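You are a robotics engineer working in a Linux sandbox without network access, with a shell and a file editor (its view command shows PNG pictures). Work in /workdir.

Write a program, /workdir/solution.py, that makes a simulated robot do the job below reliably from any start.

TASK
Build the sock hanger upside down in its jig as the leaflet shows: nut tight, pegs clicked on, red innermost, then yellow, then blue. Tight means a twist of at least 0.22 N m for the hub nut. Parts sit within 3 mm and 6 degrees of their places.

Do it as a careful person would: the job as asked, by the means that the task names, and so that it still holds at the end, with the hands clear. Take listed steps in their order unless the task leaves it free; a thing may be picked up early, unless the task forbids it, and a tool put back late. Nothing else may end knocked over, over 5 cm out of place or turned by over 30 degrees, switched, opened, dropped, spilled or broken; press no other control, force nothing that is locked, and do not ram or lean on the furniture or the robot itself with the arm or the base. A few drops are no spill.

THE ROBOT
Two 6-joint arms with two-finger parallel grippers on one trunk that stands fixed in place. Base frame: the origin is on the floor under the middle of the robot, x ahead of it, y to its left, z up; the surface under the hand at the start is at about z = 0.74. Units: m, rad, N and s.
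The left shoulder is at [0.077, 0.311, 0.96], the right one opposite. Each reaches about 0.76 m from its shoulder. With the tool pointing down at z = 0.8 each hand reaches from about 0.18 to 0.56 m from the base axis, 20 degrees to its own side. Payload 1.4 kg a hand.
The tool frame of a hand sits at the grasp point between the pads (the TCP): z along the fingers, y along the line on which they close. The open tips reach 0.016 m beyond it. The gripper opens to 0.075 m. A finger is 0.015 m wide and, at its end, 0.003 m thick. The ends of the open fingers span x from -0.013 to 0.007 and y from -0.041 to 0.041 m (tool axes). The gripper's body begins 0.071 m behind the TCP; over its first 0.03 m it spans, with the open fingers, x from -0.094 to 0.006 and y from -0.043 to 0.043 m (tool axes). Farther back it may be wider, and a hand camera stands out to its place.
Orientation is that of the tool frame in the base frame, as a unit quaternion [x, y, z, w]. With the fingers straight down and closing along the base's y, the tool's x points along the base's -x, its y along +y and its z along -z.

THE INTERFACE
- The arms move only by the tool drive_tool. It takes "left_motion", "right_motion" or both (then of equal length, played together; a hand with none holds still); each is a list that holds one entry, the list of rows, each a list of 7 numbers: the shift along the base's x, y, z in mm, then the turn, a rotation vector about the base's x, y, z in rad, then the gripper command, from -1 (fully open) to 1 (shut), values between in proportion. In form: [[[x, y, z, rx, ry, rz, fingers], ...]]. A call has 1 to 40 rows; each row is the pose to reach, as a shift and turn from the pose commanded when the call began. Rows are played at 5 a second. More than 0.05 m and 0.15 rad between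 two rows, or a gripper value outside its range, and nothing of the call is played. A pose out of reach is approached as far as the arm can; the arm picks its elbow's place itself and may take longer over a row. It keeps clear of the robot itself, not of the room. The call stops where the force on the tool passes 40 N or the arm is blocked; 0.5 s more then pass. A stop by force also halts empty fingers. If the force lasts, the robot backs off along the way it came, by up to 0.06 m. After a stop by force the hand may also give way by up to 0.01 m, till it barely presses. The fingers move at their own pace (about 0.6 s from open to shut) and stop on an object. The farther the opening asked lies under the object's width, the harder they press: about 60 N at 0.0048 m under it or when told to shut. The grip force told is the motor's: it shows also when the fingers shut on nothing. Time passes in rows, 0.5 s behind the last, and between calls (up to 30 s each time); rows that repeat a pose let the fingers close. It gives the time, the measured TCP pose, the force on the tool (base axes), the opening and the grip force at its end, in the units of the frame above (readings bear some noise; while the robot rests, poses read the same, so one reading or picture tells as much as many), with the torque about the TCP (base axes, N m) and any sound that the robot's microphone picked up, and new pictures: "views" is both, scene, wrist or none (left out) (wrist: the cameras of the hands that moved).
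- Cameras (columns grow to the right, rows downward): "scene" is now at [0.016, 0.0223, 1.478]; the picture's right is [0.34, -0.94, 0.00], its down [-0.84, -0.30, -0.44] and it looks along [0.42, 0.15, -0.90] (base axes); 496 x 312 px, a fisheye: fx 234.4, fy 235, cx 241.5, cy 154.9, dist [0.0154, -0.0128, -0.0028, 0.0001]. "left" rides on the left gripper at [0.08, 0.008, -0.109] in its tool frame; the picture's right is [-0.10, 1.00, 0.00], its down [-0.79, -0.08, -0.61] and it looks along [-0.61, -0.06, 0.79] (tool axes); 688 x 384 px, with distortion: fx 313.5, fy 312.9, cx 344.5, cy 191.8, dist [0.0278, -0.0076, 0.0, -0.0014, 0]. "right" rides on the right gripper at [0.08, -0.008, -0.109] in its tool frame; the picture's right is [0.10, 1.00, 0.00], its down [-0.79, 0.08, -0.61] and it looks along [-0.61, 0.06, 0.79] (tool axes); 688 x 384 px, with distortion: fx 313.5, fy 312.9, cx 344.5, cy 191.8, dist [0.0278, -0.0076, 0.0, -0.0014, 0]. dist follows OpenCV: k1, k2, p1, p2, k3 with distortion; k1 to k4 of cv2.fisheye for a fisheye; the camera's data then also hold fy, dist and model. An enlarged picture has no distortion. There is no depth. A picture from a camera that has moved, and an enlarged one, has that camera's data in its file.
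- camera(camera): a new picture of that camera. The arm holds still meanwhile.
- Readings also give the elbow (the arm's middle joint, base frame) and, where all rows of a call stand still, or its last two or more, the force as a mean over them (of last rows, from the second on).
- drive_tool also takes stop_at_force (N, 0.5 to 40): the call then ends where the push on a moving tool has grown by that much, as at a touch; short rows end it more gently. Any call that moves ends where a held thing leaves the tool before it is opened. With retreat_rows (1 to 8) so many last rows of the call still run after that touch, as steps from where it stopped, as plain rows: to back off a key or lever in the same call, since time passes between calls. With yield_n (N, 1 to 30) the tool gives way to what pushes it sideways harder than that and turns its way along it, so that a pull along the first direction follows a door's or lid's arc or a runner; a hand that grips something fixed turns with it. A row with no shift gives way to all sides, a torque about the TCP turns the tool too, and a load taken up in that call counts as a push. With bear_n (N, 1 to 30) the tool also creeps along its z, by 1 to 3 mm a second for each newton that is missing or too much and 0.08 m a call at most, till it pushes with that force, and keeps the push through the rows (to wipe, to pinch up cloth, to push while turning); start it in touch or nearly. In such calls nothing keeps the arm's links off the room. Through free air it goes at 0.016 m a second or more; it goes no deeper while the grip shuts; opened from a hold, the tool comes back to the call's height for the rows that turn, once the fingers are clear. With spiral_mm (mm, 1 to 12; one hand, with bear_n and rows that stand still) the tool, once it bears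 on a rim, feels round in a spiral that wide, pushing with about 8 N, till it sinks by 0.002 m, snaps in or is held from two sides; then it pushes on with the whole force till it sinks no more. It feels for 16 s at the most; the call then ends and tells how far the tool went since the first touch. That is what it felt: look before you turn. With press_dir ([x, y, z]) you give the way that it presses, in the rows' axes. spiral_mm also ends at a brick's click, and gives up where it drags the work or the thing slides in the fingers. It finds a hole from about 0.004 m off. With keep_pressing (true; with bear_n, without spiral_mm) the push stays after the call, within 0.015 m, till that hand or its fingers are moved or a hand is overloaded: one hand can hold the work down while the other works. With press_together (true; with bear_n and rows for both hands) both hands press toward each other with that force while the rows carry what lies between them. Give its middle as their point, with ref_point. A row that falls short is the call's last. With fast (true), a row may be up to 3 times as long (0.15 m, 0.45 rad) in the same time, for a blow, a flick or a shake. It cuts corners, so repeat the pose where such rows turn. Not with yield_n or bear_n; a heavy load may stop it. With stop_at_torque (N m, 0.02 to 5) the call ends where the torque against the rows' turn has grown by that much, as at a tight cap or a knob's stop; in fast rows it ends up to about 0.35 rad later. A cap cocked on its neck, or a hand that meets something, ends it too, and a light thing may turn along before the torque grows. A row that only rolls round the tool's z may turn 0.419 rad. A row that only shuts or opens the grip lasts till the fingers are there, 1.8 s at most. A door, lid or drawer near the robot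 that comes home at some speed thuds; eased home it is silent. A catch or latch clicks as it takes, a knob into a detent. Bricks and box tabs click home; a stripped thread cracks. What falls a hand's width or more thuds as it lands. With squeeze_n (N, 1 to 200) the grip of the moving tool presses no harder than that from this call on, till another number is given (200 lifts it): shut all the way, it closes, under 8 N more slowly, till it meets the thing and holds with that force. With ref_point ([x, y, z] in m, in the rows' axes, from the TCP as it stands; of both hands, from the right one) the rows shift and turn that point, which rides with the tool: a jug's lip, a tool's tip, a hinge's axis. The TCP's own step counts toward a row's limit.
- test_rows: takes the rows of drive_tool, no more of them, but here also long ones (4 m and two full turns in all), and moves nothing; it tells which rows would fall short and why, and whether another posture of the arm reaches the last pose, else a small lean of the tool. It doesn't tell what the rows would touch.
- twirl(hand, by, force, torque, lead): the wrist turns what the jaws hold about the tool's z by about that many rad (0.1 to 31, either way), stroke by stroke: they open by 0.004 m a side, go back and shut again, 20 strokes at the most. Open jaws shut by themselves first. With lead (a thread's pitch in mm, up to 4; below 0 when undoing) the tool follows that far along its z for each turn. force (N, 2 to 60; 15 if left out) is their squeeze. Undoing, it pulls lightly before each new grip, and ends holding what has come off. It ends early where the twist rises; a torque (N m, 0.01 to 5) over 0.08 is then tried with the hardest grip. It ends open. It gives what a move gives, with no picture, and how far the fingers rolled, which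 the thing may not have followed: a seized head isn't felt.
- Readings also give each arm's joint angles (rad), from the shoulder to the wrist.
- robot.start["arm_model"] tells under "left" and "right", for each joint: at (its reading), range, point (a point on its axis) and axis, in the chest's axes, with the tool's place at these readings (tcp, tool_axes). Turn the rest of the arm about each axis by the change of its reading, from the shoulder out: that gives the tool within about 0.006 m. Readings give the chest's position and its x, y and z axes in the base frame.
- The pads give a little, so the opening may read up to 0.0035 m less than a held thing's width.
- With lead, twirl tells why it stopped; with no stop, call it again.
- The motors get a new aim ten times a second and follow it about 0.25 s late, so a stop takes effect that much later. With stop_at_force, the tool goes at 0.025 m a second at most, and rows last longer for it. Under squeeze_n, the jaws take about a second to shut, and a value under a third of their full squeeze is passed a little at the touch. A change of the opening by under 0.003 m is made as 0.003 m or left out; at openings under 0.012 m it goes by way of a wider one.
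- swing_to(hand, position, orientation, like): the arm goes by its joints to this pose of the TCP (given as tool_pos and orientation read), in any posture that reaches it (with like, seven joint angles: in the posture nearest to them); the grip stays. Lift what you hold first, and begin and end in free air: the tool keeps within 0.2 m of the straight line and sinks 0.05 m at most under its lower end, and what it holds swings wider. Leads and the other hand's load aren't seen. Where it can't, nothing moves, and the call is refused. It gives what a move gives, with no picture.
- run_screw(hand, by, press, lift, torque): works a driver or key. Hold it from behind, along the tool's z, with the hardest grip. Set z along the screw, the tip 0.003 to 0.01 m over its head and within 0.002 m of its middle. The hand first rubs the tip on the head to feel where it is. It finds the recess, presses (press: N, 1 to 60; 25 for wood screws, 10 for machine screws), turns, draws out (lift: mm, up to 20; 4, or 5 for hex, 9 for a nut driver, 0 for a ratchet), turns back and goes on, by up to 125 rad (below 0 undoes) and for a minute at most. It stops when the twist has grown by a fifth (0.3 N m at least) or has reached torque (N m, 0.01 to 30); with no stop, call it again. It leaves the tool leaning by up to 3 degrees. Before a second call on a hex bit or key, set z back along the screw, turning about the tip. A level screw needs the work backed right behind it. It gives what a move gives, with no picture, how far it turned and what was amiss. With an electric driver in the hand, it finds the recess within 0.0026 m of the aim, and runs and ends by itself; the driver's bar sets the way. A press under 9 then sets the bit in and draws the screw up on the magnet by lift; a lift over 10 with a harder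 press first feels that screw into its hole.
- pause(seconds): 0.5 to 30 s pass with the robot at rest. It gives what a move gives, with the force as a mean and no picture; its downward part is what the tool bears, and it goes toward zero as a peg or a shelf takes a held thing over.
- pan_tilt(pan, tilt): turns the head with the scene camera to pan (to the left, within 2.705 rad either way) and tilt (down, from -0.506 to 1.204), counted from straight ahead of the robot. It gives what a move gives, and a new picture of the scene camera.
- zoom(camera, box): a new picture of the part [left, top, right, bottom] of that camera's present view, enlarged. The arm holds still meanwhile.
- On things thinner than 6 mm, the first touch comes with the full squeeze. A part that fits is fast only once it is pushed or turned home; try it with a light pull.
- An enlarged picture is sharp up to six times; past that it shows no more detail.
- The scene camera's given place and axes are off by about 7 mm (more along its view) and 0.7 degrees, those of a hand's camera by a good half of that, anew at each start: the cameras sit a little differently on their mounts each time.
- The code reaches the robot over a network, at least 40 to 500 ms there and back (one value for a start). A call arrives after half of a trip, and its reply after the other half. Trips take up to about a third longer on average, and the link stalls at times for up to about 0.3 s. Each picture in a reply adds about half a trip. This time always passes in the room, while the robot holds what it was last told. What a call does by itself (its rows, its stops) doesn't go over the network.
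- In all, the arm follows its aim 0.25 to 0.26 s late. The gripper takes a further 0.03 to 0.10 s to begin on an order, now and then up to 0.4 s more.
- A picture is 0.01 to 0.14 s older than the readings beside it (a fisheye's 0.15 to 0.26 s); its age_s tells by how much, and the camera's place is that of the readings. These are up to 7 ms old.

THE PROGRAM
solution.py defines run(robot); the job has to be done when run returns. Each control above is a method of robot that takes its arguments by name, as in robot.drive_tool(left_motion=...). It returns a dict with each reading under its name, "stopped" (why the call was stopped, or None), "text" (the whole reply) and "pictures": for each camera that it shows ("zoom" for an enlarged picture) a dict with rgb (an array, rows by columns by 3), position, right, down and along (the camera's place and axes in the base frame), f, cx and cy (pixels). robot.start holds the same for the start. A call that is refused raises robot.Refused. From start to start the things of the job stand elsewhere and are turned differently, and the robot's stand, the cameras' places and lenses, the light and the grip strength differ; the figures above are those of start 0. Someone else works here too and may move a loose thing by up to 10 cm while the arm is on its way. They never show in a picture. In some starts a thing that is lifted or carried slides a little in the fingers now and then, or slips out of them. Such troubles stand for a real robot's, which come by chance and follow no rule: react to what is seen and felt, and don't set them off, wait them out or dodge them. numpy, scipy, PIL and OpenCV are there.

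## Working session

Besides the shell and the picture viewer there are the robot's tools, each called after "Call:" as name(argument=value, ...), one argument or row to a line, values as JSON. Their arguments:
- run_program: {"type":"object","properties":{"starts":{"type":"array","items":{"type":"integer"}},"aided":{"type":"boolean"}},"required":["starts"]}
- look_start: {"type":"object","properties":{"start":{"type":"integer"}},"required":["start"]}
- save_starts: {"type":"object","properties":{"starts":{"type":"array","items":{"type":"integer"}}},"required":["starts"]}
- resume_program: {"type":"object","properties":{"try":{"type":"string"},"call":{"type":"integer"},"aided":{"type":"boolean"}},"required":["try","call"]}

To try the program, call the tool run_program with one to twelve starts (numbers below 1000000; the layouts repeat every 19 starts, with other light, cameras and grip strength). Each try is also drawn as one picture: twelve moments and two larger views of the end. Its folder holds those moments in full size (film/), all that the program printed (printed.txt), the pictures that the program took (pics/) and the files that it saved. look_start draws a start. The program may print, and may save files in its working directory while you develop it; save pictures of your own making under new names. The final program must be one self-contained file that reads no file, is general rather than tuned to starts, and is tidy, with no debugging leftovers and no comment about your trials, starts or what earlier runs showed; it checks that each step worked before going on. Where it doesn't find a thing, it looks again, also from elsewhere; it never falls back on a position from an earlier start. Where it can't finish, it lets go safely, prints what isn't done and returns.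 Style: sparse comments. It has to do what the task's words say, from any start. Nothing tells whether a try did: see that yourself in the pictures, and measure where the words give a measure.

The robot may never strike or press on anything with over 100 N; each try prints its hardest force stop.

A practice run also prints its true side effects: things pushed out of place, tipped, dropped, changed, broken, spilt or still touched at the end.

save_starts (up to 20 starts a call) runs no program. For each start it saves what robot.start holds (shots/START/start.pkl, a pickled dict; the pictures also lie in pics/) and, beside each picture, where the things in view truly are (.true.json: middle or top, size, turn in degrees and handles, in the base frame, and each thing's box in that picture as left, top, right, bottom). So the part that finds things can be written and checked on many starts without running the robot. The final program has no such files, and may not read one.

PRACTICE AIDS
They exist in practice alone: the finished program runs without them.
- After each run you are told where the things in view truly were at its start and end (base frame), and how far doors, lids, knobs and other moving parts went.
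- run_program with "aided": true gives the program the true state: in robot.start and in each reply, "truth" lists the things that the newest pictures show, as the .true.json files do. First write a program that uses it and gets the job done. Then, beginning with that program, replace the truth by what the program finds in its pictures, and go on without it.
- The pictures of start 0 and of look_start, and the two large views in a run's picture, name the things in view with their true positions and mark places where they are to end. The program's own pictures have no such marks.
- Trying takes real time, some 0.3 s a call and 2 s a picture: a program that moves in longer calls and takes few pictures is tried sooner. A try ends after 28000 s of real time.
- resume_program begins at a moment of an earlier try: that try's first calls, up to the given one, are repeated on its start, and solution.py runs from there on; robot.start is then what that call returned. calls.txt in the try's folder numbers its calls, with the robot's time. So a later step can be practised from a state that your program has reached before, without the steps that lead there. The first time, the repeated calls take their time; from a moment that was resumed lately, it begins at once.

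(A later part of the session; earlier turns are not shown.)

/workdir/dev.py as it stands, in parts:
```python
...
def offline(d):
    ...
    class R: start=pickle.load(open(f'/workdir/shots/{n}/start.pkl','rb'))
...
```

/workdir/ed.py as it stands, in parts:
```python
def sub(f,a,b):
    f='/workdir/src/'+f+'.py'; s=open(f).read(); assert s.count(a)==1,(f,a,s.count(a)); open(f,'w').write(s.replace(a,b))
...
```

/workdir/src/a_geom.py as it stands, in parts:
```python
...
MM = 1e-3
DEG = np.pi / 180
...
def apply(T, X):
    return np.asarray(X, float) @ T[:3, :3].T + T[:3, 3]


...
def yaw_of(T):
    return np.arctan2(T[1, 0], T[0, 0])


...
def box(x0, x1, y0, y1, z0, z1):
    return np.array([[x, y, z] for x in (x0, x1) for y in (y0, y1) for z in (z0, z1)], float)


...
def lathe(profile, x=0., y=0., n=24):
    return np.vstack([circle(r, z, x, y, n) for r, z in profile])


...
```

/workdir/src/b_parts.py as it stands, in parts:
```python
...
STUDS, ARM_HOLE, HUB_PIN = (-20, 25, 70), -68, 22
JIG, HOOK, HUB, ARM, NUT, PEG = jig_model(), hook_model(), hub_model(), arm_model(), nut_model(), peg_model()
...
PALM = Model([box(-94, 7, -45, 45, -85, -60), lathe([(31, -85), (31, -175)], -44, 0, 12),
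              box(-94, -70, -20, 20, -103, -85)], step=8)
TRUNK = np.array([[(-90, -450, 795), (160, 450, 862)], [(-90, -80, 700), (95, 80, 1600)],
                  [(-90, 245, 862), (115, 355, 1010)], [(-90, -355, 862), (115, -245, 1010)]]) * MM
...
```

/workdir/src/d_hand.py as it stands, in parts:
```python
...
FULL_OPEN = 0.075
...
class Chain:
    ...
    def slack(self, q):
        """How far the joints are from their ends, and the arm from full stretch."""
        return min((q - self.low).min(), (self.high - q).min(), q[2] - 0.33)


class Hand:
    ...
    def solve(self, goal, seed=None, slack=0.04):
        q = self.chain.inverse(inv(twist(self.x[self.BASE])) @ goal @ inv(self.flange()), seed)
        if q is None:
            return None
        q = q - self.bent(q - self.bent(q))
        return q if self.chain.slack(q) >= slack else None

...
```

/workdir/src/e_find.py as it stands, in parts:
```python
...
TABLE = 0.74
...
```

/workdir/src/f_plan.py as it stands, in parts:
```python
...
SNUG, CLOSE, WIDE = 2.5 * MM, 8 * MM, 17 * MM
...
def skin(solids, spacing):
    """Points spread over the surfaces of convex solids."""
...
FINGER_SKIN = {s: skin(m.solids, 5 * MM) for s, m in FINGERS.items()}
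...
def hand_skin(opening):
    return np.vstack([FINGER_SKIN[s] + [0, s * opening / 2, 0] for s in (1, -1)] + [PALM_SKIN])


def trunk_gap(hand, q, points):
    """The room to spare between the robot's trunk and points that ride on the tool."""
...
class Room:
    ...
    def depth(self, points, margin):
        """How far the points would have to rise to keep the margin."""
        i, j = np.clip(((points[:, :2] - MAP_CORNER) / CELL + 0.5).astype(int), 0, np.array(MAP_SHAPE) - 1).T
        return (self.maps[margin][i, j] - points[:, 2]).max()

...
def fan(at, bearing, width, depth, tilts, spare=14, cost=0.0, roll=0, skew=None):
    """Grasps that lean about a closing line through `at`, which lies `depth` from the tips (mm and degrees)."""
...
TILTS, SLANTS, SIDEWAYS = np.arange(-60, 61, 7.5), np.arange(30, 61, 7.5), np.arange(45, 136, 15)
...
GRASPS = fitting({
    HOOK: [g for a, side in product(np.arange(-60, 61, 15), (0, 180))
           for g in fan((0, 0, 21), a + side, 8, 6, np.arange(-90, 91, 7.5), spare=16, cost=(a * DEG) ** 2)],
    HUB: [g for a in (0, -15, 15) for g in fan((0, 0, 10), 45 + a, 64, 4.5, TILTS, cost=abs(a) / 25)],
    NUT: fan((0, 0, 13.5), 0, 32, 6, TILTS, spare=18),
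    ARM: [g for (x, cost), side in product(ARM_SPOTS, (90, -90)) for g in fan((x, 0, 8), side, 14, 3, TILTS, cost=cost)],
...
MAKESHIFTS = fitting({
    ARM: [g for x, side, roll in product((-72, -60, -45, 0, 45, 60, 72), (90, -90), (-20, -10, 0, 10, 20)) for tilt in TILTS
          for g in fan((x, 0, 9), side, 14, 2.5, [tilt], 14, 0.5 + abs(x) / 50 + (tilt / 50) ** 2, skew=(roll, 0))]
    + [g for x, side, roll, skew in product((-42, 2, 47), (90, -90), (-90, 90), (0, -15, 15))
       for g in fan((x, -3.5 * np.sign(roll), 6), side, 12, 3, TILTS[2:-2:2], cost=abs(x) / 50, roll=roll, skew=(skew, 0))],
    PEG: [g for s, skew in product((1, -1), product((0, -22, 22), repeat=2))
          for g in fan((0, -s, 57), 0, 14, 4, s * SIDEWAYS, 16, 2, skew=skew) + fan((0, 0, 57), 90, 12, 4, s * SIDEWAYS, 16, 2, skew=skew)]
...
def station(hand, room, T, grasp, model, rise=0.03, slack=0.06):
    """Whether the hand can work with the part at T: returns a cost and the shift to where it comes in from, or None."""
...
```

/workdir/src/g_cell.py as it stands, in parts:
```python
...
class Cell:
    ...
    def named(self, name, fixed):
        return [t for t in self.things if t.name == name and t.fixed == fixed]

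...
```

View /workdir/v/a.jpg

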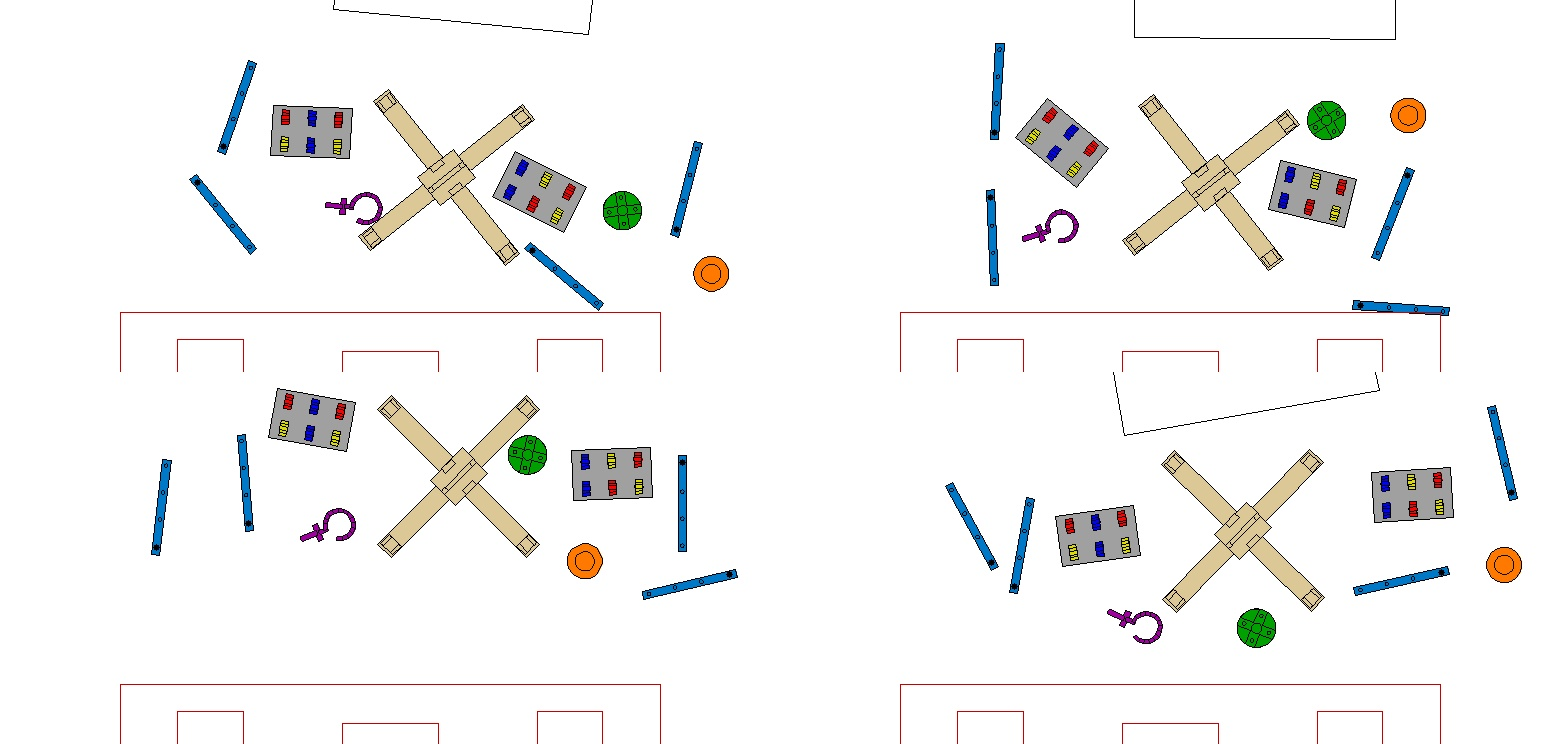

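```bash
cd /workdir; cat > why.py <<'E'
from dev import *
np.set_printoptions(precision=1)
for d in sys.argv[1:]:
    c,_=offline(d)
    arm=min(c.named('arm',False),key=lambda t:t.T[0,3]); print(d,arm.T[:2,3]/MM,yaw_of(arm.T)/DEG)
    c.things=[t for t in c.things if t.name not in('hub','hook')]
    room=c.room(arm); hand=c.hands[1]; R=[]
    for g in GRASPS[ARM]+MAKESHIFTS[ARM]:
        tool=arm.T@g.T; pts=hand_skin(g.opening); dep=room.depth(apply(tool,pts),SNUG)
        q=hand.solve(tool,slack=-.3)
        if q is None: continue
        R.append((dep/MM,hand.chain.slack(q),trunk_gap(hand,q,pts)/MM,np.linalg.norm(np.maximum(0,np.maximum(TRUNK[:,0]-apply(tool,pts)[:,None],apply(tool,pts)[:,None]-TRUNK[:,1])),axis=2).min()/MM,g,q,tool))
    print(len(R),sum(r[0]<0 for r in R),sum(r[0]<0 and r[1]>.06 for r in R),sum(r[0]<0 and r[1]>.06 and r[2]>3 for r in R))
    for r in sorted([r for r in R if r[0]<0],key=lambda r:-min(r[1]*50,r[2]+r[3]*.1))[:14]: print('dep %.1f slack %.2f gap %.1f real %.1f'%r[:4],'at',r[4].T[:3,3]/MM,'z',r[6][:3,2]*10,'x',r[6][:3,0]*10,'q',r[5]/DEG,station(hand,room,arm.T,r[4],ARM))
print(hand.chain.low/DEG,hand.chain.high/DEG)
E
python3 why.py runs/027_start13 runs/028_start18; grep -h "MOUNT arm\|TEXT\|TROUBLE" runs/028_start32/log.txt | head -12 | cut -c1-250; ls body*.py
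```

```text
runs/027_start13 [ 219.4 -290.3] -129.92799358550437
1050 306 176 0
dep -0.8 slack 0.71 gap -4.9 real 24.5 at [38.2  2.  20.5] z [-4.4 -2.9 -8.5] x [-4.9 -7.2  4.9] q [ 14.2  35.4 134.6  40.1  99.8 -35.9] None
dep -1.7 slack 0.53 gap -6.9 real 12.1 at [41.5  2.3 21.8] z [-2.9 -0.9 -9.5] x [-5.9 -7.7  2.5] q [  6.9  22.2 144.8  30.7  93.1 -44. ] None
dep -1.2 slack 0.61 gap -8.0 real 19.8 at [39.8  2.2 21.3] z [-3.7 -1.9 -9.1] x [-5.4 -7.5  3.8] q [ 10.9  28.6 139.9  35.2  96.7 -39.8] None
dep -0.8 slack 0.65 gap -8.0 real 15.2 at [53.2  2.  20.5] z [-4.4 -2.9 -8.5] x [-4.9 -7.2  4.9] q [ 12.   34.1 137.7  37.9 100.9 -37.9] None
dep -0.1 slack -0.04 gap -8.0 real 14.8 at [-45.    4.6  21.7] z [-2.6  2.2 -9.4] x [ 6.4  7.7 -0. ] q [ -8.   19.5 145.1  32.5  79.6 120.3] None
dep -1.2 slack 0.56 gap -8.0 real 10.2 at [54.8  2.2 21.3] z [-3.7 -1.9 -9.1] x [-5.4 -7.5  3.8] q [  8.3  27.3 142.8  33.3  97.7 -42.1] None
dep -0.8 slack 0.61 gap -8.0 real 7.8 at [65.3  2.  20.5] z [-4.4 -2.9 -8.5] x [-4.9 -7.2  4.9] q [ 10.   33.1 140.1  36.1 101.9 -39.6] None
dep -1.7 slack -0.10 gap -8.0 real 6.4 at [-68.5   2.3  21.8] z [ 0.4  3.1 -9.5] x [6.5 7.1 2.5] q [ -7.2  12.9 159.3   7.8  72.  124. ] None
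dep -3.7 slack 0.57 gap -8.0 real 6.1 at [53.2 -0.  20.7] z [-3.2 -3.8 -8.7] x [-5.6 -6.6  5. ] q [ 16.9  31.2 142.2  32.3 105.8 -29.5] None
dep -2.2 slack -0.13 gap -8.0 real 6.0 at [-58.2   2.3  22.2] z [-0.5  2.1 -9.8] x [6.5 7.5 1.3] q [ -4.9  11.4 156.2  16.3  78.1 125.3] None
dep -1.7 slack 0.48 gap -8.0 real 4.5 at [56.5  2.3 21.8] z [-2.9 -0.9 -9.5] x [-5.9 -7.7  2.5] q [  3.9  20.8 147.5  29.3  94.  -46.8] None
dep -4.6 slack 0.42 gap -8.0 real 3.9 at [41.5 -0.  22. ] z [-1.7 -2.  -9.7] x [-6.2 -7.4  2.6] q [ 13.   17.7 150.8  23.6  99.  -36.1] None
dep -3.1 slack 0.42 gap -8.0 real 3.8 at [41.6 -0.  20.6] z [-1.7 -2.  -9.7] x [-6.2 -7.4  2.6] q [ 13.   18.1 150.9  23.1  99.  -36.1] None
dep -2.8 slack -0.15 gap -8.0 real 3.7 at [-45.    2.3  22.3] z [-1.3  1.1 -9.8] x [ 6.4  7.7 -0. ] q [ -3.   11.1 153.3  23.6  84.  126.5] None
runs/028_start18 [ 166. -385.] -94.0
1079 466 312 0
dep -3.4 slack 0.57 gap -1.0 real 21.8 at [80.2  0.  19.7] z [ 0.4  6.1 -7.9] x [0.6 7.9 6.1] q [-73.2  48.5 111.6  55.6  77.5  16.8] None
dep -4.6 slack 0.74 gap -0.6 real 7.9 at [75.5  0.  22. ] z [ 0.2  2.6 -9.7] x [0.7 9.6 2.6] q [-68.9  27.6 132.9  33.2  83.7  24.3] None
dep -4.1 slack 0.83 gap -2.2 real 11.6 at [77.2  0.  21.5] z [ 0.3  3.8 -9.2] x [0.6 9.2 3.8] q [-70.7  34.4 125.9  40.5  81.3  21.7] None
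dep -3.7 slack 0.70 gap -3.1 real 13.2 at [78.8  0.  20.7] z [ 0.3  5.  -8.7] x [0.6 8.6 5. ] q [-72.1  41.4 118.8  48.   79.2  19.2] None
dep -1.2 slack 0.75 gap -2.4 real 5.9 at [65.2 -2.2 21.3] z [ 1.9  3.7 -9.1] x [-0.   9.3  3.8] q [-74.9  31.8 132.   35.   73.9  14.5] None
dep -3.4 slack 0.60 gap -3.3 real 14.0 at [68.2  0.  19.7] z [ 0.4  6.1 -7.9] x [0.6 7.9 6.1] q [-72.4  47.1 114.9  53.5  77.   17.4] None
dep -4.1 slack 0.81 gap -2.5 real 5.7 at [65.2  0.  21.5] z [ 0.3  3.8 -9.2] x [0.6 9.2 3.8] q [-69.7  33.  128.9  38.9  80.9  22.6] None
dep -3.7 slack 0.73 gap -3.1 real 11.0 at [66.7  0.  20.7] z [ 0.3  5.  -8.7] x [0.6 8.6 5. ] q [-71.2  40.  121.9  46.1  78.8  20. ] None
dep -1.2 slack 0.80 gap -2.6 real 5.9 at [77.2 -2.2 21.3] z [ 1.9  3.7 -9.1] x [-0.   9.3  3.8] q [-75.7  33.2 128.9  36.8  74.2  13.6] None
dep -0.8 slack 0.75 gap -2.9 real 7.4 at [78.8 -2.  20.5] z [ 1.8  4.9 -8.5] x [-0.3  8.7  4.9] q [-76.4  40.5 121.4  44.9  72.8  10.9] None
dep -2.0 slack 0.65 gap -3.2 real 5.1 at [52.9  0.  18.3] z [ 0.4  6.1 -7.9] x [0.6 7.9 6.1] q [-71.3  45.7 118.9  50.6  76.4  18.4] None
dep -0.8 slack 0.79 gap -3.4 real 7.4 at [66.7 -2.  20.5] z [ 1.8  4.9 -8.5] x [-0.3  8.7  4.9] q [-75.6  39.1 124.6  43.   72.5  11.5] None
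dep -3.4 slack 0.65 gap -3.9 real 4.3 at [53.2  0.  19.7] z [ 0.4  6.1 -7.9] x [0.6 7.9 6.1] q [-71.3  45.5 118.9  50.9  76.4  18.3] None
dep -2.2 slack 0.71 gap -4.8 real 5.1 at [73.8  2.3 22.2] z [-1.6  1.4 -9.8] x [0.9 9.9 1.3] q [-60.9  24.9 134.4  32.4  94.1  34.2] None
[-148.  -88.    2.  -88.    2. -118.] [173. 118. 175.  88. 178. 118.]
[111/30] MOUNT arm right from [ 367.46 -479.52] to [326.73 -12.43] costs 0.1 0.2 at [-38.   0.  21.] tilt 0
[133/38] MOUNT arm left from [ 220.45 -277.83] to [452.48 -23.96] costs 2.3 0.6 at [-19.19   0.    17.19] tilt 45
[142/40]     TEXT drive_tool ["left hand out of reach, approached as far as the arm can: row 6 (row 6: the arm would meet the robot's body; short by 0.007 m and 0.0 rad)"]
[143/40] TROUBLE Lost the left arm was stopped on its way
[150/40] MOUNT arm left from [ 220.57 -277.75] to [452.48 -23.96] costs 2.8 0.5 at [-19.19   0.    17.19] tilt 45
[306/62] TROUBLE Trouble a pose is out of reach
[306/62] TROUBLE Trouble there is no place to lay the arm down
[306/62] TROUBLE Trouble there is no place to lay the arm down
[306/62] TROUBLE Trouble there is no place to lay the arm down
[306/62] TROUBLE Trouble there is no place to lay the arm down
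[306/62] TROUBLE Trouble there is no place to lay the arm down
[306/62] TROUBLE Trouble there is no place to lay the arm down
body.py
body2.py
body3.py
body4.py
body5.py
body6.py
```

```bash
cd /workdir; cat body.py | head -30; echo ------; cat body6.py; echo -----; cat body5.py; cat src/d_hand.py | sed -n 1,215p
```

```text
from dev import *
import re
D=[]
for s in (0,1):
    for R,y,z,op,xs,text in pickle.load(open(f'runs/029_start{s}/body.pkl','rb')):
        m=re.search(r"\(row (\d+): the arm would meet the robot's body; short by ([\d.]+) m and ([\d.]+) rad",text)
        if not m: continue
        k=int(m[1])-2
        if k<1: continue
        x=xs[k]+min(float(m[2]),.009)
        D.append((pose((x,y,z))@R,op,float(m[3])))
print(len(D))
def boxdist(X,lo,hi): return np.linalg.norm(np.maximum(0,np.maximum(lo-X,X-hi)),axis=1)
if __name__=='__main__':
    rows=[]
    for T,op,rad in D:
        S=hand_skin(op); X=apply(T,S); d=boxdist(X,np.array([-.09,-.42,.86]),np.array([.157,.42,.872])); i=d.argmin()
        rows.append(np.r_[T[:3,3]*1000,op*1000,d[i]*1000,S[i]*1000,X[i]*1000,rad])
    rows=np.array(rows); np.set_printoptions(precision=0)
    print(np.percentile(rows[:,4],[0,5,25,50,75,90,95,99,100]))
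    for lo in range(-150,550,50):
        r=rows[(rows[:,1]>=lo)&(rows[:,1]<lo+50)]
        if len(r): print(lo,len(r),np.percentile(r[:,4],[0,10,50,90,100]))
    print(rows[np.argsort(-rows[:,4])][:60:2])
------
from body import *
np.set_printoptions(precision=0)
lo,hi=np.array([-.09,-.45,.795]),np.array([.16,.45,.86]); m=.008
H=skin([box(-110,0,-62,62,-85,-46)*MM],10*MM); pts={op:np.vstack([hand_skin(op),H]) for op in (.028,.075)}
rows=[]
for T,op,rad in D:
    X=apply(T,pts[op])
    if X[:,2].min()<TABLE-.004: continue
    e=np.maximum(0,np.maximum(lo-X,X-hi))[:,1:]; r2=m**2-(e**2).sum(1); v=np.where(r2>0,hi[0]+np.sqrt(np.abs(r2))-X[:,0],-.05); i=v.argmax()
    b=T[:3,:3].T@[-1,0,0]; u=T[:3,:3].T@UP
    rows.append(np.r_[v[i]*1000,T[:3,3]*1000,op*1000,pts[op][i]*1000,X[i,2]*1000,b*100,u[0]*100,rad*1000])
rows=np.array(rows); rows=rows[np.argsort(rows[:,0])]
print(rows[:120:6]); print(rows[-300::15])
-----
from body import *
np.set_printoptions(precision=1)
lo,hi=np.array([-.09,-.45,.795]),np.array([.16,.45,.86])
def excess(pts,m):
    out=[]
    for T,op,rad in D:
        if T[2,3]>.79 and 0: continue
        X=apply(T,pts[op])
        if X[:,2].min()<TABLE-.004: continue
        e=np.maximum(0,np.maximum(lo-X,X-hi))[:,1:]; r2=m**2-(e**2).sum(1); ok=r2>0
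        out.append((hi[0]+np.sqrt(r2[ok])-X[ok,0]).max() if ok.any() else -.05)
    return np.array(out)*1000
for name,b in dict(none=box(-94,7,-45,45,-85,-60),a=box(-108,5,-58,58,-100,-48),b=box(-110,0,-62,62,-85,-46),c=box(-110,-10,-62,62,-80,-46),d=box(-112,-10,-64,64,-90,-44)).items():
    H=skin([b*MM],10*MM); pts={op:np.vstack([hand_skin(op),H]) for op in (.028,.075)}
    e=excess(pts,.008); print(name,len(e),np.percentile(e,[1,3,10,25,50,75,90]))


# ---------------------------------------------------------------- an arm with its hand and camera

JOINTS = [0, 1, 3, 4, 5, 6]
STIFFNESS = np.array([80., 80., 80., 10., 10., 10.])
JOINT_LEVERS = np.array([.45, .45, .35, .28, .25, .22])
PARKED = np.array([-1.3, 0.09, 1.6, 1.42, np.pi / 2, 0])
SUBSETS = [np.array([k >> j & 1 for j in range(6)], bool) for k in range(64)]
FULL_OPEN = 0.075
SHORT = 'out of reach'


class Trouble(Exception):
    pass


class Lost(Trouble):
    """A thing is not where it should be."""


class Hopeless(Exception):
    """Trying again would not help."""


class Chain:
    """The arm's geometry as its motors read it."""

    def __init__(self, start, side):
        m = start['arm_model'][side]
        chest = pose(start['chest position'], Rotation.from_matrix(np.array(start['chest axes']).T).as_matrix())
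        self.at = np.array(m['at'])[JOINTS]
        self.low, self.high = np.array(m['range'])[JOINTS].T
        self.points = apply(chest, np.array(m['point'])[JOINTS])
        self.axes = unit(np.array(m['axis'])[JOINTS] @ chest[:3, :3].T)
        self.tool = chest @ pose(m['tcp'], Rotation.from_matrix(np.array(m['tool_axes']).T).as_matrix())

    def forward(self, q):
        """The tool's pose, and each joint's point and axis."""
        R, t = np.eye(3), np.zeros(3)
        points, axes = np.empty((6, 3)), np.empty((6, 3))
        for k, (p, a) in enumerate(zip(self.points, self.axes)):
            points[k], axes[k] = R @ p + t, R @ a
            R = R @ cv2.Rodrigues(a * (q[k] - self.at[k]))[0]
            t = points[k] - R @ p
        return pose(t, R) @ self.tool, points, axes

    def jacobian(self, q, point=None):
        T, points, axes = self.forward(q)
        return T, np.vstack([np.cross(axes, (T[:3, 3] if point is None else point) - points).T, axes.T])

    def inverse(self, goal, seed=None):
        if seed is None:
            away, now = goal[:3, 3] - 0.17 * goal[:3, 2] - self.points[0], np.cross(self.axes[1], UP)
            swing = wrap(np.arctan2(away[1], away[0]) - np.arctan2(now[1], now[0]))
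            seed = np.array([self.at[0] + swing * self.axes[0, 2], 0.6, 1.2, 0.9, np.pi / 2, 0])
            T, _, axes = self.forward(seed)
            seed[5] = np.arctan2(np.cross(T[:3, 1], goal[:3, 1]) @ axes[5], T[:3, 1] @ goal[:3, 1])
        q, scale = np.array(seed, float), np.repeat([1, 0.2], 3)
        for _ in range(25):
            T, J = self.jacobian(q)
            miss = scale * np.r_[goal[:3, 3] - T[:3, 3], cv2.Rodrigues(goal[:3, :3] @ T[:3, :3].T)[0][:, 0]]
            if np.abs(miss).max() < 2e-5:
                q[5] = wrap(q[5])
                return q
            J = J * scale[:, None]
            step = np.linalg.solve(J.T @ J + 1e-6 * np.eye(6), J.T @ miss)
            q += step * min(1, 0.5 / np.abs(step).max())
        return None

    def slack(self, q):
        """How far the joints are from their ends, and the arm from full stretch."""
        return min((q - self.low).min(), (self.high - q).min(), q[2] - 0.33)


class Hand:
    # The calibration: joint offsets, their local changes, play, sag, the camera's mount and the base.
    OFFSET, LOCAL, PLAY, SAG, MOUNT, BASE = (slice(k, k + 6) for k in range(0, 36, 6))
    LOCAL_SD = 0.002

    def __init__(self, robot, side):
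        self.robot, self.side = robot, side
        self.chain = Chain(robot.start, side)
        self.x = np.zeros(36)
        self.x[self.PLAY] = 0.002
        self.P = np.diag(np.r_[0.012, 0.015, 0.015, 0.045, 0.04, 0.04, [self.LOCAL_SD] * 6, [0.002] * 6, [0.04] * 6,
                               [0.001] * 3, [0.008] * 3, 0.01, 0.01, 0.004, 0.004, 0.004, 0.012] ** 2)
        self.side_of_play = np.zeros(6)
        self.lead = np.array([[7, 24, 14, 16, 14, 13], [-7, -23, -21, -15, -14, -14]]) * 1e-3
        self.q = self.chain.at.copy()
        self.read(robot.start)
        self.aim = self.q.copy()
        self.grip, self.held = -1.0, None
        first = Picture(robot.start['pictures'][side])
        self.optics = np.array([first.w, first.h]), first.f, first.c
        self.lens = self.told_lens = inv(self.reading) @ first.told

    def read(self, reply):
        side = self.side
        self.reply = reply
        self.opening = reply[side + '_opening']
        self.force = np.array(reply[side + '_force'])  # DEBUG
        self.arrive(pose(reply[side + '_tool_pos'], Rotation.from_quat(reply[side + '_orientation']).as_matrix()),
                    np.array(reply[side + '_joint angles'])[JOINTS])

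    def arrive(self, reading, q):
        """Takes over a reading of the tool, with the coarser one of the joints."""
        T, J = self.chain.jacobian(q)
        miss = np.r_[reading[:3, 3] - T[:3, 3], rotvec(reading @ inv(T))]
        weight = np.repeat([30., 0.7], 3)
        self.reading, self.before = reading, self.q
        self.q = q + np.linalg.solve((J.T * weight) @ J + np.eye(6), (J.T * weight) @ miss)
        moved = self.q - self.before
        self.side_of_play = np.clip(self.side_of_play - moved / 0.003, -1, 1)
        keep = np.ones(36)
        keep[self.LOCAL] = np.exp(-np.abs(moved) / 0.1 - np.abs(moved).max() / 0.5 - 0.02)
        self.x *= keep
        self.P = self.P * np.outer(keep, keep) + np.diag((1 - keep ** 2) * self.LOCAL_SD ** 2)

    def moments(self, q):
        T, points, axes = self.chain.forward(q)
        return (np.cross(apply(T, [-0.04, 0, -0.09]) - points, -UP) * axes).sum(1)

    def bent(self, q):
        x = self.x
        return x[self.OFFSET] + x[self.LOCAL] + x[self.PLAY] * self.side_of_play + x[self.SAG] * self.moments(q)

    def flange(self):
        return self.lens @ twist(self.x[self.MOUNT]) @ inv(self.lens)

    def tool(self, q=None):
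        """Where the fingers truly are."""
        q = self.q if q is None else q
        return twist(self.x[self.BASE]) @ self.chain.forward(q + self.bent(q))[0] @ self.flange()

    def solve(self, goal, seed=None, slack=0.04):
        q = self.chain.inverse(inv(twist(self.x[self.BASE])) @ goal @ inv(self.flange()), seed)
        if q is None:
            return None
        q = q - self.bent(q - self.bent(q))
        return q if self.chain.slack(q) >= slack else None

    def camera(self):
        """The camera's pose, and its derivatives by the calibration."""
        T = self.tool() @ self.lens
        _, points, axes = self.chain.forward(self.q + self.bent(self.q))
        into = adjoint(inv(T))
        J = into @ np.vstack([np.cross(points, axes).T, axes.T])
        return T, np.hstack([J, J, J * self.side_of_play, J * self.moments(self.q), np.eye(6), into])

    def camera_spread(self):
        H = self.camera()[1]
        return H @ self.P @ H.T + spread(0.1, 0.1, 0.1, 0.02, 0.02, 0.02)

    def learn(self, seen, cov):
        """Takes over a camera pose that was fitted with camera_spread() as its prior."""
        prior = self.camera_spread()
        gain = self.P @ self.camera()[1].T @ np.linalg.inv(prior)
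        for _ in range(3):
            self.x += gain @ untwist(inv(self.camera()[0]) @ seen)
        self.P -= gain @ (prior - cov) @ gain.T
        self.P = (self.P + self.P.T) / 2

    def parts(self, opening=None):
        half = (self.opening if opening is None else opening) / 2
        return [(FINGERS[s], shift(y=s * half)) for s in (1, -1)] + [(PALM, np.eye(4))]

    def picture(self, around=None, zoom=1.0):
        """The whole view once the arm has settled, or an enlargement around a point of the camera's frame."""
        if around is None:
            for _ in range(3):
                picture = Picture(self.robot.camera(camera=self.side)['pictures'][self.side])
                reading = picture.told @ inv(self.told_lens)
                if np.linalg.norm(reading[:3, 3] - self.reading[:3, 3]) < 0.6 * MM:
                    break
                log('  CREPT', mmdeg(untwist(inv(self.reading) @ reading)))  # DEBUG
                self.arrive(reading, self.q)
            return picture
        size, f, c = self.optics
        half = size / 2 / zoom
        centre = np.clip(around[:2] / around[2] * f + c, half, size - half)
        corners = [int(v) for v in (*np.ceil(centre - half), *(centre + half))]
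        return Picture(self.robot.zoom(camera=self.side, box=corners)['pictures']['zoom'])

    # ------------------------------------------------------------ moving

    def play(self, aims, **options):
        """Plays joint aims as rows; returns why the robot stopped, or None."""
        steps, last, T0 = [], self.aim, self.chain.forward(self.aim)[0]
        for q in aims:
            q = np.clip(q, self.chain.low + 0.004, self.chain.high - 0.004)
            T = self.chain.forward(q)[0]
            n = 1 + int(max(np.linalg.norm(T[:3, 3] - T0[:3, 3]) / 0.044, np.linalg.norm(rotvec(T @ inv(T0))) / 0.135))
            steps += [last + (q - last) * (k + 1) / n for k in range(n)]
            last, T0 = q, T
        for k in range(0, len(steps), 40):
            T0 = self.chain.forward(self.aim)[0]
            poses = [self.chain.forward(q)[0] for q in steps[k:k + 40]]
            rows = [[*((T[:3, 3] - T0[:3, 3]) / MM).tolist(), *rotvec(T @ inv(T0)).tolist(), self.grip] for T in poses]
            reply = self.robot.drive_tool(**{self.side + '_motion': [rows]}, views='none', **options)
            self.read(reply)
            self.aim = steps[k:k + 40][-1]
            trace(self, steps[k:k + 40], options)  # DEBUG
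            if reply['stopped'] or SHORT in reply['text']:
                log('STOP', reply['stopped'], [l for l in reply['text'].split('\n') if 'reach' in l])  # DEBUG
                self.rest_here()
                self.check_load()
                return reply['stopped'] or SHORT
            self.check_load()
        return None

    def check_load(self):
        if self.held and self.opening < min(self.held.grasp.width / 2, 5 * MM):
            name, self.held = self.held.name, None
            raise Lost(f'the {name} slipped out of the fingers')
```

```bash
cd /workdir; cat > /tmp/e.py <<'E'
from ed import *
sub('f_plan',"""cost=abs(x) / 50, roll=roll, skew=(skew, 0))],""","""cost=abs(x) / 50, roll=roll, skew=(skew, 0))]
    + [g for x, a in product(STUDS, range(0, 360, 20)) for g in fan((x, 0, 18), a, 6, 2, TILTS[2:-2:2], 14, 2.5 + abs(x) / 50)],""")
sub('d_hand',"min(self.held.grasp.width / 2, 5 * MM)","min(self.held.grasp.width / 3, 5 * MM)")
E
cat ed.py; python3 - < /tmp/e.py; python3 why.py runs/027_start13 runs/028_start18 | cut -c1-230 | grep -v None | head -30
```

```text
def sub(f,a,b):
    f='/workdir/src/'+f+'.py'; s=open(f).read(); assert s.count(a)==1,(f,a,s.count(a)); open(f,'w').write(s.replace(a,b))
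def between(f,a,b,new):
    f='/workdir/src/'+f+'.py'; s=open(f).read(); i=s.index(a); j=s.index(b,i) if b else len(s); open(f,'w').write(s[:i]+new+s[j:])
runs/027_start13 [ 219.4 -290.3] -129.92799358550437
1309 489 304 9
dep -13.1 slack 0.73 gap 25.5 real 48.8 at [-17.6   6.6  30.1] z [-2.5  4.3 -8.7] x [-4.3  7.5  5. ] q [-20.   32.7 132.9  38.2  71.3  35.9] (np.float64(0.15304388130664598), array([-0., -0.,  0.]))
dep -14.0 slack 0.55 gap 18.3 real 32.6 at [-18.8   3.4  31.5] z [-1.3  2.2 -9.7] x [-4.8  8.4  2.6] q [-13.6  19.1 143.6  27.8  79.2  45.4] (np.float64(0.2007557836463366), array([-0., -0.,  0.]))
dep -3.9 slack 0.64 gap 18.5 real 26.5 at [-20.    3.6  31.5] z [-2.   1.7 -9.7] x [-7.4  6.2  2.6] q [ -7.7  22.5 138.1  32.2  82.   31.4] (np.float64(1.1728809001147034), array([0., 0., 0.]))
dep -13.1 slack 0.72 gap 15.3 real 38.5 at [22.6  6.6 30.1] z [-4.7  1.7 -8.7] x [-8.1  3.   5. ] q [-11.4  36.3 126.6  46.8  85.7   7.4] (np.float64(0.3733328605507313), array([ 0., -0.,  0.]))
dep -13.1 slack 0.57 gap 8.4 real 33.3 at [-15.5   5.4  30.1] z [-0.9  4.9 -8.7] x [-1.5  8.5  5. ] q [-27.5  27.9 142.4  29.1  66.6  48.4] (np.float64(1.1939303810965047), array([-0., -0.,  0.]))
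dep -13.1 slack 0.77 gap 6.7 real 35.0 at [25.   7.  30.1] z [-3.8  3.2 -8.7] x [-6.6  5.6  5. ] q [-20.8  34.8 129.7  44.1  80.6  16.7] (np.float64(1.1630114426579037), array([ 0., -0.,  0.]))
dep -14.1 slack 0.60 gap 8.1 real 17.5 at [23.8  3.4 31.5] z [-2.4  0.9 -9.7] x [-9.1  3.3  2.6] q [-10.   21.3 140.5  33.   87.4   9.6] (np.float64(1.383949455443302), array([ 0., -0.,  0.]))
dep -14.0 slack 0.43 gap 5.8 real 30.1 at [-17.7   2.8  31.5] z [-0.5  2.5 -9.7] x [-1.7  9.5  2.6] q [-18.5  14.6 150.5  22.1  76.8  60.6] (np.float64(1.251655494612827), array([-0., -0.,  0.]))
dep -15.2 slack 0.34 gap 3.1 real 26.7 at [-20.  -0.  32.] z [  0.  -0. -10.] x [-1.7  9.8 -0. ] q [ -5.8   4.9 155.6  19.5  90.   74.1] (np.float64(1.3090951275038178), array([-0., -0.,  0.]))
runs/028_start18 [ 166. -385.] -94.0
1339 684 473 0
[-148.  -88.    2.  -88.    2. -118.] [173. 118. 175.  88. 178. 118.]
```

```bash
cd /workdir; cat > body7.py <<'E'
from body import *
np.set_printoptions(precision=0)
lo,hi=TRUNK[0]; m=.008
parts={'real':lambda op:hand_skin(op),'g1':lambda op:skin([box(-110, 0, -62, 62, -85, -46) * MM],16*MM),'g2':lambda op:skin([box(-20, 24, -40, 40, -20, 16) * MM],16*MM)}
P={k:{op:f(op) for op in(.028,.075)} for k,f in parts.items()}
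rows=[]
for T,op,rad in D:
    if apply(T,P['real'][op])[:,2].min()<TABLE-.004 or T[2,3]>.79 or T[0,3]>.2: continue
    ex=[]
    for k in parts:
        X=apply(T,P[k][op]); e=np.maximum(0,np.maximum(lo-X,X-hi))[:,1:]; r2=m**2-(e**2).sum(1); ex.append(np.where(r2>0,hi[0]+np.sqrt(np.abs(r2))-X[:,0],-.099).max()*1000)
    rows.append(np.r_[T[:3,3]*1000,op*1000,T[:3,2]*100,T[:3,0]*100,ex])
rows=np.array(rows); rows=rows[np.argsort(rows[:,0])]; rows=rows[np.abs(rows[:,1])<420]; print(len(rows)); print(rows[:70])
E
python3 body7.py
```

```text
1642
137
[[ 154.  404.  757.   75.  -34.  -38.  -86.  -57.  -64.   51.   46.   28.  -99.]
 [ 154.  298.  757.   75.  -56.    7.  -82.  -82.   10.   57.    4.   -5.   20.]
 [ 154.  305.  757.   75.  -63.  -14.  -76.  -75.  -17.   65.    5.   -2.   24.]
 [ 155.  385.  757.   75.  -60.   12.  -79.  -77.   16.   62.    4.   -3.   22.]
 [ 155.  194.  757.   75.  -57.    9.  -82.  -81.   12.   57.    4.   -4.   21.]
 [ 157.   99.  757.   28.  -44.    3.  -90.  -90.    6.   44.    2.   -5.  -99.]
 [ 158.  117.  757.   28.  -51.   -7.  -86.  -85.  -11.   51.    0.   -5.  -99.]
 [ 158.  228.  757.   28.  -52.   -9.  -85.  -84.  -14.   53.    0.   -4.  -99.]
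 [ 163.  326.  757.   75.  -33.   -3.  -94.  -94.   -8.   33.   35.   -5.  -99.]
 [ 164.  414.  757.   28.  -14.   -2.  -99.  -98.  -12.   14.   87.    1.  -99.]
 [ 164.  350.  757.   75.  -28.    2.  -96.  -96.    7.   28.   48.   -5.  -99.]
 [ 166.   81.  780.   75.  -39.    1.  -92.  -92.    2.   39.    4.  -15.   22.]
 [ 166.  241.  780.   28.  -58.   -4.  -81.  -81.   -6.   58.    2.  -20.   24.]
 [ 166.  303.  780.   75.  -50.    2.  -87.  -87.    4.   50.    4.  -18.   22.]
 [ 167.  414.  757.   28.  -12.   -3.  -99.  -97.  -23.   12.   88.    4.  -99.]
 [ 167.  267.  757.   28.  -49.   16.  -86.  -81.   27.   52.   -3.   -2.  -99.]
 [ 167.   75.  757.   28.  -12.   -0.  -99.  -99.   -2.   12.   85.   -4.  -99.]
 [ 167.  339.  780.   75.  -55.    5.  -83.  -83.    8.   55.    4.  -18.   23.]
 [ 168.  120.  757.   28.  -59.  -28.  -76.  -69.  -33.   65.   -6.   -1.   17.]
 [ 169.  230.  757.   28.  -22.    3.  -98.  -97.   12.   22.   68.   -3.  -99.]
 [ 169.  118.  757.   28.  -23.    3.  -97.  -96.   13.   24.   51.   -3.  -99.]
 [ 170.  397.  780.   28.  -41.    5.  -91.  -91.   11.   41.    1.  -13.   18.]
 [ 170.  345.  757.   75.  -50.   20.  -84.  -78.   31.   54.    3.   -2.  -99.]
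 [ 170.  307.  757.   75.  -23.    3.  -97.  -96.   13.   23.   51.   -5.  -99.]
 [ 173.  346.  780.   28.  -31.    5.  -95.  -94.   14.   32.    0.  -10.   17.]
 [ 173.   90.  780.   28.  -15.    1.  -99.  -98.    9.   15.    1.   -6.   19.]
 [ 174.   -8.  757.   75.  -47.  -21.  -86.  -78.  -35.   52.    3.   -2.  -99.]
 [ 175.  307.  780.   28.  -56.  -17.  -81.  -78.  -24.   58.   -3.  -15.   20.]
 [ 175.  280.  757.   75.  -27.   -7.  -96.  -93.  -24.   28.   42.   -4.  -99.]
 [ 175.  172.  757.   28.  -48.  -24.  -84.  -75.  -38.   54.   -7.   -1.  -99.]
 [ 176.  197.  757.   28.  -37.   15.  -92.  -85.   34.   40.   16.   -2.  -99.]
 [ 177.  283.  757.   28.  -18.   -4.  -98.  -96.  -20.   18.   69.   -5.  -99.]
 [ 178.  282.  757.   28.  -29.   10.  -95.  -90.   32.   31.   28.   -2.  -99.]
 [ 178.  311.  780.   75.  -20.    2.  -98.  -97.   11.   20.   -1.  -12.   14.]
 [ 178.  262.  757.   28.  -16.    4.  -99.  -96.   24.   16.   72.   -2.  -99.]
 [ 178.   38.  780.   28.    8.   -0. -100. -100.    3.   -8.   93.   -2.   17.]
 [ 178.  121.  757.   28.   -1.   -0. -100.  -99.  -12.    1.   87.   -3.  -99.]
 [ 178.  276.  757.   75.  -17.   -3.  -99.  -97.  -17.   17.   70.   -7.  -99.]
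 [ 178.  -49.  757.   28.  -43.  -21.  -88.  -79.  -39.   48.   -7.   -2.  -99.]
 [ 178.  232.  757.   75.  -47.  -26.  -85.  -74.  -41.   53.    3.   -2.  -99.]
 [ 179.  178.  780.   28.  -59.  -26.  -76.  -70.  -31.   65.   -5.  -13.   24.]
 [ 179.  -36.  757.   28.   -1.   -0. -100.  -99.  -14.    1.   86.   -3.  -99.]
 [ 180.  -98.  757.   75.  -10.   -2.  -99.  -97.  -23.   10.   76.   -2.  -99.]
 [ 180.  128.  757.   28.  -24.    9.  -97.  -91.   33.   25.   38.   -2.  -99.]
 [ 180.  310.  780.   28.  -16.    2.  -99.  -98.   12.   16.   -6.  -12.   13.]
 [ 181.  -31.  757.   75.  -25.  -10.  -96.  -89.  -36.   27.   38.   -2.  -99.]
 [ 181.  203.  757.   28.  -12.   -3.  -99.  -95.  -27.   13.   73.   -2.  -99.]
 [ 181.  257.  757.   28.  -37.  -19.  -91.  -81.  -42.   41.    9.   -2.  -99.]
 [ 181.  258.  757.   75.  -13.   -3.  -99.  -96.  -25.   14.   72.   -4.  -99.]
 [ 181.  259.  757.   28.  -43.   26.  -86.  -74.   44.   51.   -9.   -1.  -99.]
 [ 181.   72.  757.   28.    3.    0. -100.  -99.  -13.   -3.   88.   -2.  -99.]
 [ 182.  -13.  757.   75.  -49.  -36.  -80.  -64.  -47.   60.    4.    0.   10.]
 [ 182.   -5.  757.   28.   -6.    2. -100.  -97.   24.    6.   79.   -2.  -99.]
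 [ 182.  -71.  757.   75.  -44.  -30.  -85.  -70.  -47.   53.    4.    0.  -99.]
 [ 182.  303.  757.   28.  -25.  -10.  -96.  -89.  -36.   27.   38.   -2.  -99.]
 [ 183.  166.  757.   75.  -45.   31.  -83.  -68.   48.   55.    4.   -0.  -99.]
 [ 183.  309.  757.   28.  -43.  -29.  -86.  -71.  -48.   52.   -9.   -0.  -99.]
 [ 184.  224.  780.   75.  -55.  -32.  -77.  -67.  -38.   64.    4.  -11.   21.]
 [ 184.   46.  757.   75.  -30.  -15.  -94.  -84.  -43.   33.   19.   -1.  -99.]
 [ 184.  321.  757.   28.  -24.  -10.  -97.  -89.  -39.   26.   38.   -2.  -99.]
 [ 185.  310.  780.   28.   -8.    2. -100.  -95.   30.    8.   -1.   -2.   16.]
 [ 185.  275.  780.   28.  -55.  -35.  -76.  -64.  -41.   65.   -8.   -9.   22.]
 [ 185.  235.  757.   75.   -9.   -0. -100. -100.   -0.    9.   70.  -21.  -99.]
 [ 185.  134.  780.   75.    1.   -0. -100.  -97.   22.   -1.    3.   -2.   16.]
 [ 186.  -37.  757.   28.    0.   -0. -100.  -97.   24.   -0.   81.   -3.  -99.]
 [ 187.  256.  757.   75.  -47.  -43.  -77.  -57.  -52.   64.    3.    1.    8.]
 [ 187.  352.  780.   75.  -21.   10.  -97.  -88.   42.   23.    3.   -2.   15.]
 [ 187.  161.  780.   75.   -9.   -3. -100.  -93.  -35.   10.    3.   -2.   16.]
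 [ 187.   -2.  780.   28.  -22.   10.  -97.  -88.   41.   24.   -7.   -3.   15.]
 [ 187.  131.  757.   28.  -28.   16.  -95.  -82.   47.   32.   18.   -1.  -99.]]
```

```bash
cd /workdir; cat > body8.py <<'E'
from body import *
from scipy.optimize import minimize
np.set_printoptions(precision=1)
E=[(T,op) for T,op,rad in D if apply(T,hand_skin(op))[:,2].min()>TABLE-.004 and 110<abs(T[1,3])<380 and T[2,3]<.9 and rad<.03]
Ts=np.array([e[0] for e in E]); ops=np.array([e[1] for e in E])*1000; print(len(E),np.unique(Ts[:,2,3].round(3)))
def ex(p,detail=False):
    xh,zl,zh=p[:3]; out=[]
    for k,(x,y,z,r,f) in enumerate(p[3:].reshape(-1,5)):
        for s in(1,-1):
            c=np.c_[np.full(len(E),x),s*(y+f/100*ops),np.full(len(E),z)]
            X=np.einsum('nij,nj->ni',Ts[:,:3,:3],c)+Ts[:,:3,3]*1000
            dz=np.maximum(zl-X[:,2],X[:,2]-zh); dx=X[:,0]-xh
            out.append(r-(np.hypot(np.maximum(dx,0),np.maximum(dz,0))+np.minimum(0,np.maximum(dx,dz))))
    out=np.array(out)
    return (out.max(0),out.argmax(0)//2) if detail else out.max(0)
from scipy.optimize import least_squares
best=None; rng=np.random.default_rng(0)
base=np.array([[0,0,0,15,50],[-15,5,-25,20,50],[-45,30,-65,30,0],[-80,30,-65,30,0],[-20,30,-65,30,0],[-44,0,-120,35,0],[-44,0,-170,45,0],[0,0,0,20,0]],float)
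for it in range(40):
    p=np.r_[160,800,865,base.ravel()]+rng.normal(0,6,3+base.size) if it<15 else best.x+rng.normal(0,3,len(best.x))
    r=least_squares(lambda p:np.r_[ex(p),(p[0]-160)*5],p,loss='cauchy',f_scale=2,max_nfev=60)
    if best is None or r.cost<best.cost: best=r
e,k=ex(best.x,1); print(best.x[:3]); print(np.c_[best.x[3:].reshape(-1,5),np.bincount(k,minlength=8)]); print(np.percentile(e,[1,3,10,25,50,75,90,97,99]))
E
time python3 body8.py
```

```text
1642Traceback (most recent call last):
  File "/workdir/body8.py", line 5, in <module>
    Ts=np.array([e[0] for e in E]); ops=np.array([e[1] for e in E])*1000; print(len(E),np.unique(Ts[:,2,3].round(3)))
                                                                                                 ~~^^^^^^^
IndexError: too many indices for array: array is 1-dimensional, but 3 were indexed

real	0m3.893s
user	0m3.640s
sys	0m0.248s
```

```bash
cd /workdir; sed -i 's/110<abs(T\[1,3\])<380/.11<abs(T[1,3])<.38/' body8.py; time python3 body8.py
```

```text
1642
789 [0.8 0.8 0.8 0.8]
[159.6 793.3 854.8]
[[  -8.8  -14.     8.7   10.2   54.9    0. ]
 [   3.9   51.1  -32.4    8.8    0.3  111. ]
 [ -45.7   13.9  -59.9   54.3   -1.    45. ]
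 [ -85.4   48.5  -59.5   20.2   -0.2  154. ]
 [   3.3   58.9  -57.3    9.2    0.2  219. ]
 [ -32.6   -0.  -172.9   43.4    0.    15. ]
 [  88.   -21.5 -120.5   16.6   28.7  169. ]
 [  -1.6   35.4    2.2   17.    -0.2   76. ]]
[-24.8 -10.5  -2.   -0.7   0.    0.7   1.7   7.   14.7]
real	0m54.993s
user	0m54.734s
sys	0m0.236s
```

```bash
cd /workdir; cat > body9.py <<'E'
from body import *
np.set_printoptions(precision=0)
E=[(T,op) for T,op,rad in D if apply(T,hand_skin(op))[:,2].min()>TABLE-.004 and abs(T[1,3])<.4 and rad<.03]
def ev(pts,zh,m):
    TR=TRUNK.copy(); TR[0,1,2]=zh; out=[]
    for T,op in E:
        X=apply(T,pts)[:,None]; d=np.maximum(TR[:,0]-X,X-TR[:,1]); s=(np.linalg.norm(np.maximum(0,d),axis=2)+np.minimum(0,d.max(2))).min(1); out.append(np.r_[s.min()/MM-m,pts[s.argmin()]/MM,X[s.argmin(),0]/MM,T[:3,2]*100,T[:3,0]*100])
    return np.array(out)
F=np.vstack([FINGER_SKIN[s] + [0, s * FULL_OPEN / 2, 0] for s in (1, -1)])
for name,zh,extra in (('a',.862,[box(66, 96, -22, 22, -126, -94)]),('b',.855,[box(70, 98, -18, 18, -130, -108)]),('c',.85,[box(70, 98, -18, 18, -130, -105)]),('d',.845,[box(66, 98, -20, 20, -128, -100)])):
    pts=np.vstack([F,skin(PALM.solids+[s*MM for s in extra+[box(-102, 0, -64, 64, -85, -46),lathe([(42, -140), (42, -215)], -40, 0, 12)]],8*MM)])
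    r=ev(pts,zh,5); print(name,np.percentile(r[:,0],[1,3,10,25,50,75,90,97,99]))
    if name=='c': r=r[np.argsort(-r[:,0])]; print(r[:150:8]); print(r[-150::15])
E
time python3 body9.py
```

```text
1642
a [-22. -18. -14.  -9.  -3.  -1.   0.   1.   4.]
b [-22. -17. -12.  -7.  -2.  -0.   1.   2.   4.]
c [-22. -17. -11.  -6.  -1.   0.   2.   4.   5.]
[[   7.   84.   12. -130.  171.   29.  789.   69.   41.  -59.  -51.  -30.  -81.]
 [   6.   84.   12. -130.  166.  -96.  786.   71.   13.  -69.  -68.  -13.  -72.]
 [   5.   98.   15. -116.  170.  317.  846.   21.   12.  -97.  -84.  -48.  -24.]
 [   5.   70.   18. -130.  170.  195.  798.   52.   62.  -58.  -37.  -44.  -81.]
 [   4. -102.  -64.  -46.  135.  198.  859.    7.   14.  -99.   46.   87.   16.]
 [   4.    6.  -50.  -34.  166.  345.  856.   51.   -7.  -86.  -85.   12.  -51.]
 [   4.   98.   15. -116.  169.  363.  849.   21.    6.  -98.  -93.  -29.  -22.]
 [   4.  -34.  -46.  -16.  168.  303.  853.   -5.  -20.  -98.   25.   95.  -21.]
 [   3.   98.   18. -130.  167.  136.  855.   18.   39.  -90.  -37.  -82.  -43.]
 [   3.    6.  -57.  -40.  168.  -63.  852.   10.  -74.  -67.   -9.   66.  -74.]
 [   3.    6.  -55.  -36.  164.  323.  857.   20.  -49.  -85.  -32.   79.  -53.]
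 [   3.  -53.  -56.  -37.  167.   -8.  854.  -32.  -18.  -93.   81.   46.  -37.]
 [   3.    6.   51.  -25.  168.  246.  851.   28.   29.  -92.  -64.  -65.  -40.]
 [   3.   98.  -18. -105.  150.    6.  858.    4.   -1. -100.  -98.   18.   -4.]
 [   3.    6.   51.  -25.  167.  -42.  852.   27.   14.  -95.  -84.  -45.  -31.]
 [   2.  -29.   45.  -11.  166.  401.  854.  -19.   48.  -86.   31.  -80.  -51.]
 [   2. -102.  -64.  -46.  167.  136.  851.   -3.   23.  -97.  -14.   96.   23.]
 [   2.   98.   18. -130.  162.   42.  857.   41.    6.  -91.  -90.  -14.  -42.]
 [   2.    6.  -51.  -25.  165.  322.  855.    2.   -4. -100.  -37.   93.   -5.]]
[[ -11.   98.   18. -130.   98.  251.  900.    9.   -3. -100.  -95.   28.  -10.]
 [ -11. -102.  -64.  -85.  153.  284.  801.   35.   53.  -78.   43.   64.   63.]
 [ -12.    0.  -64.  -85.  153.  371.  829.   57.  -59.  -57.  -40.   41.  -82.]
 [ -13.  -92.   61.  -85.  152.  362.  805.   16.  -30.  -94.   45.  -83.   34.]
 [ -14. -102.  -64.  -85.  151. -139.  838.   33.   21.  -92.   78.   49.   39.]
 [ -15.   98.  -18. -130.  150.  344.  806.   48.  -50.  -72.  -50.   52.  -69.]
 [ -16.   98.  -18. -130.  149.  384.  834.   44.  -49.  -76.  -51.   56.  -65.]
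 [ -16.   98.  -18. -130.  149.  366.  825.   34.  -50.  -80.  -45.   66.  -60.]
 [ -19.   98.  -18. -105.  101.  302.  902.  -20.    2.  -98.  -97.   11.   20.]
 [ -22.   98.  -18. -130.   98.  291.  910.    0.   -0. -100.  -96.   29.   -0.]]
d [-23. -18. -11.  -5.  -1.   0.   4.   6.   7.]
real	0m9.721s
user	0m9.407s
sys	0m0.304s
```

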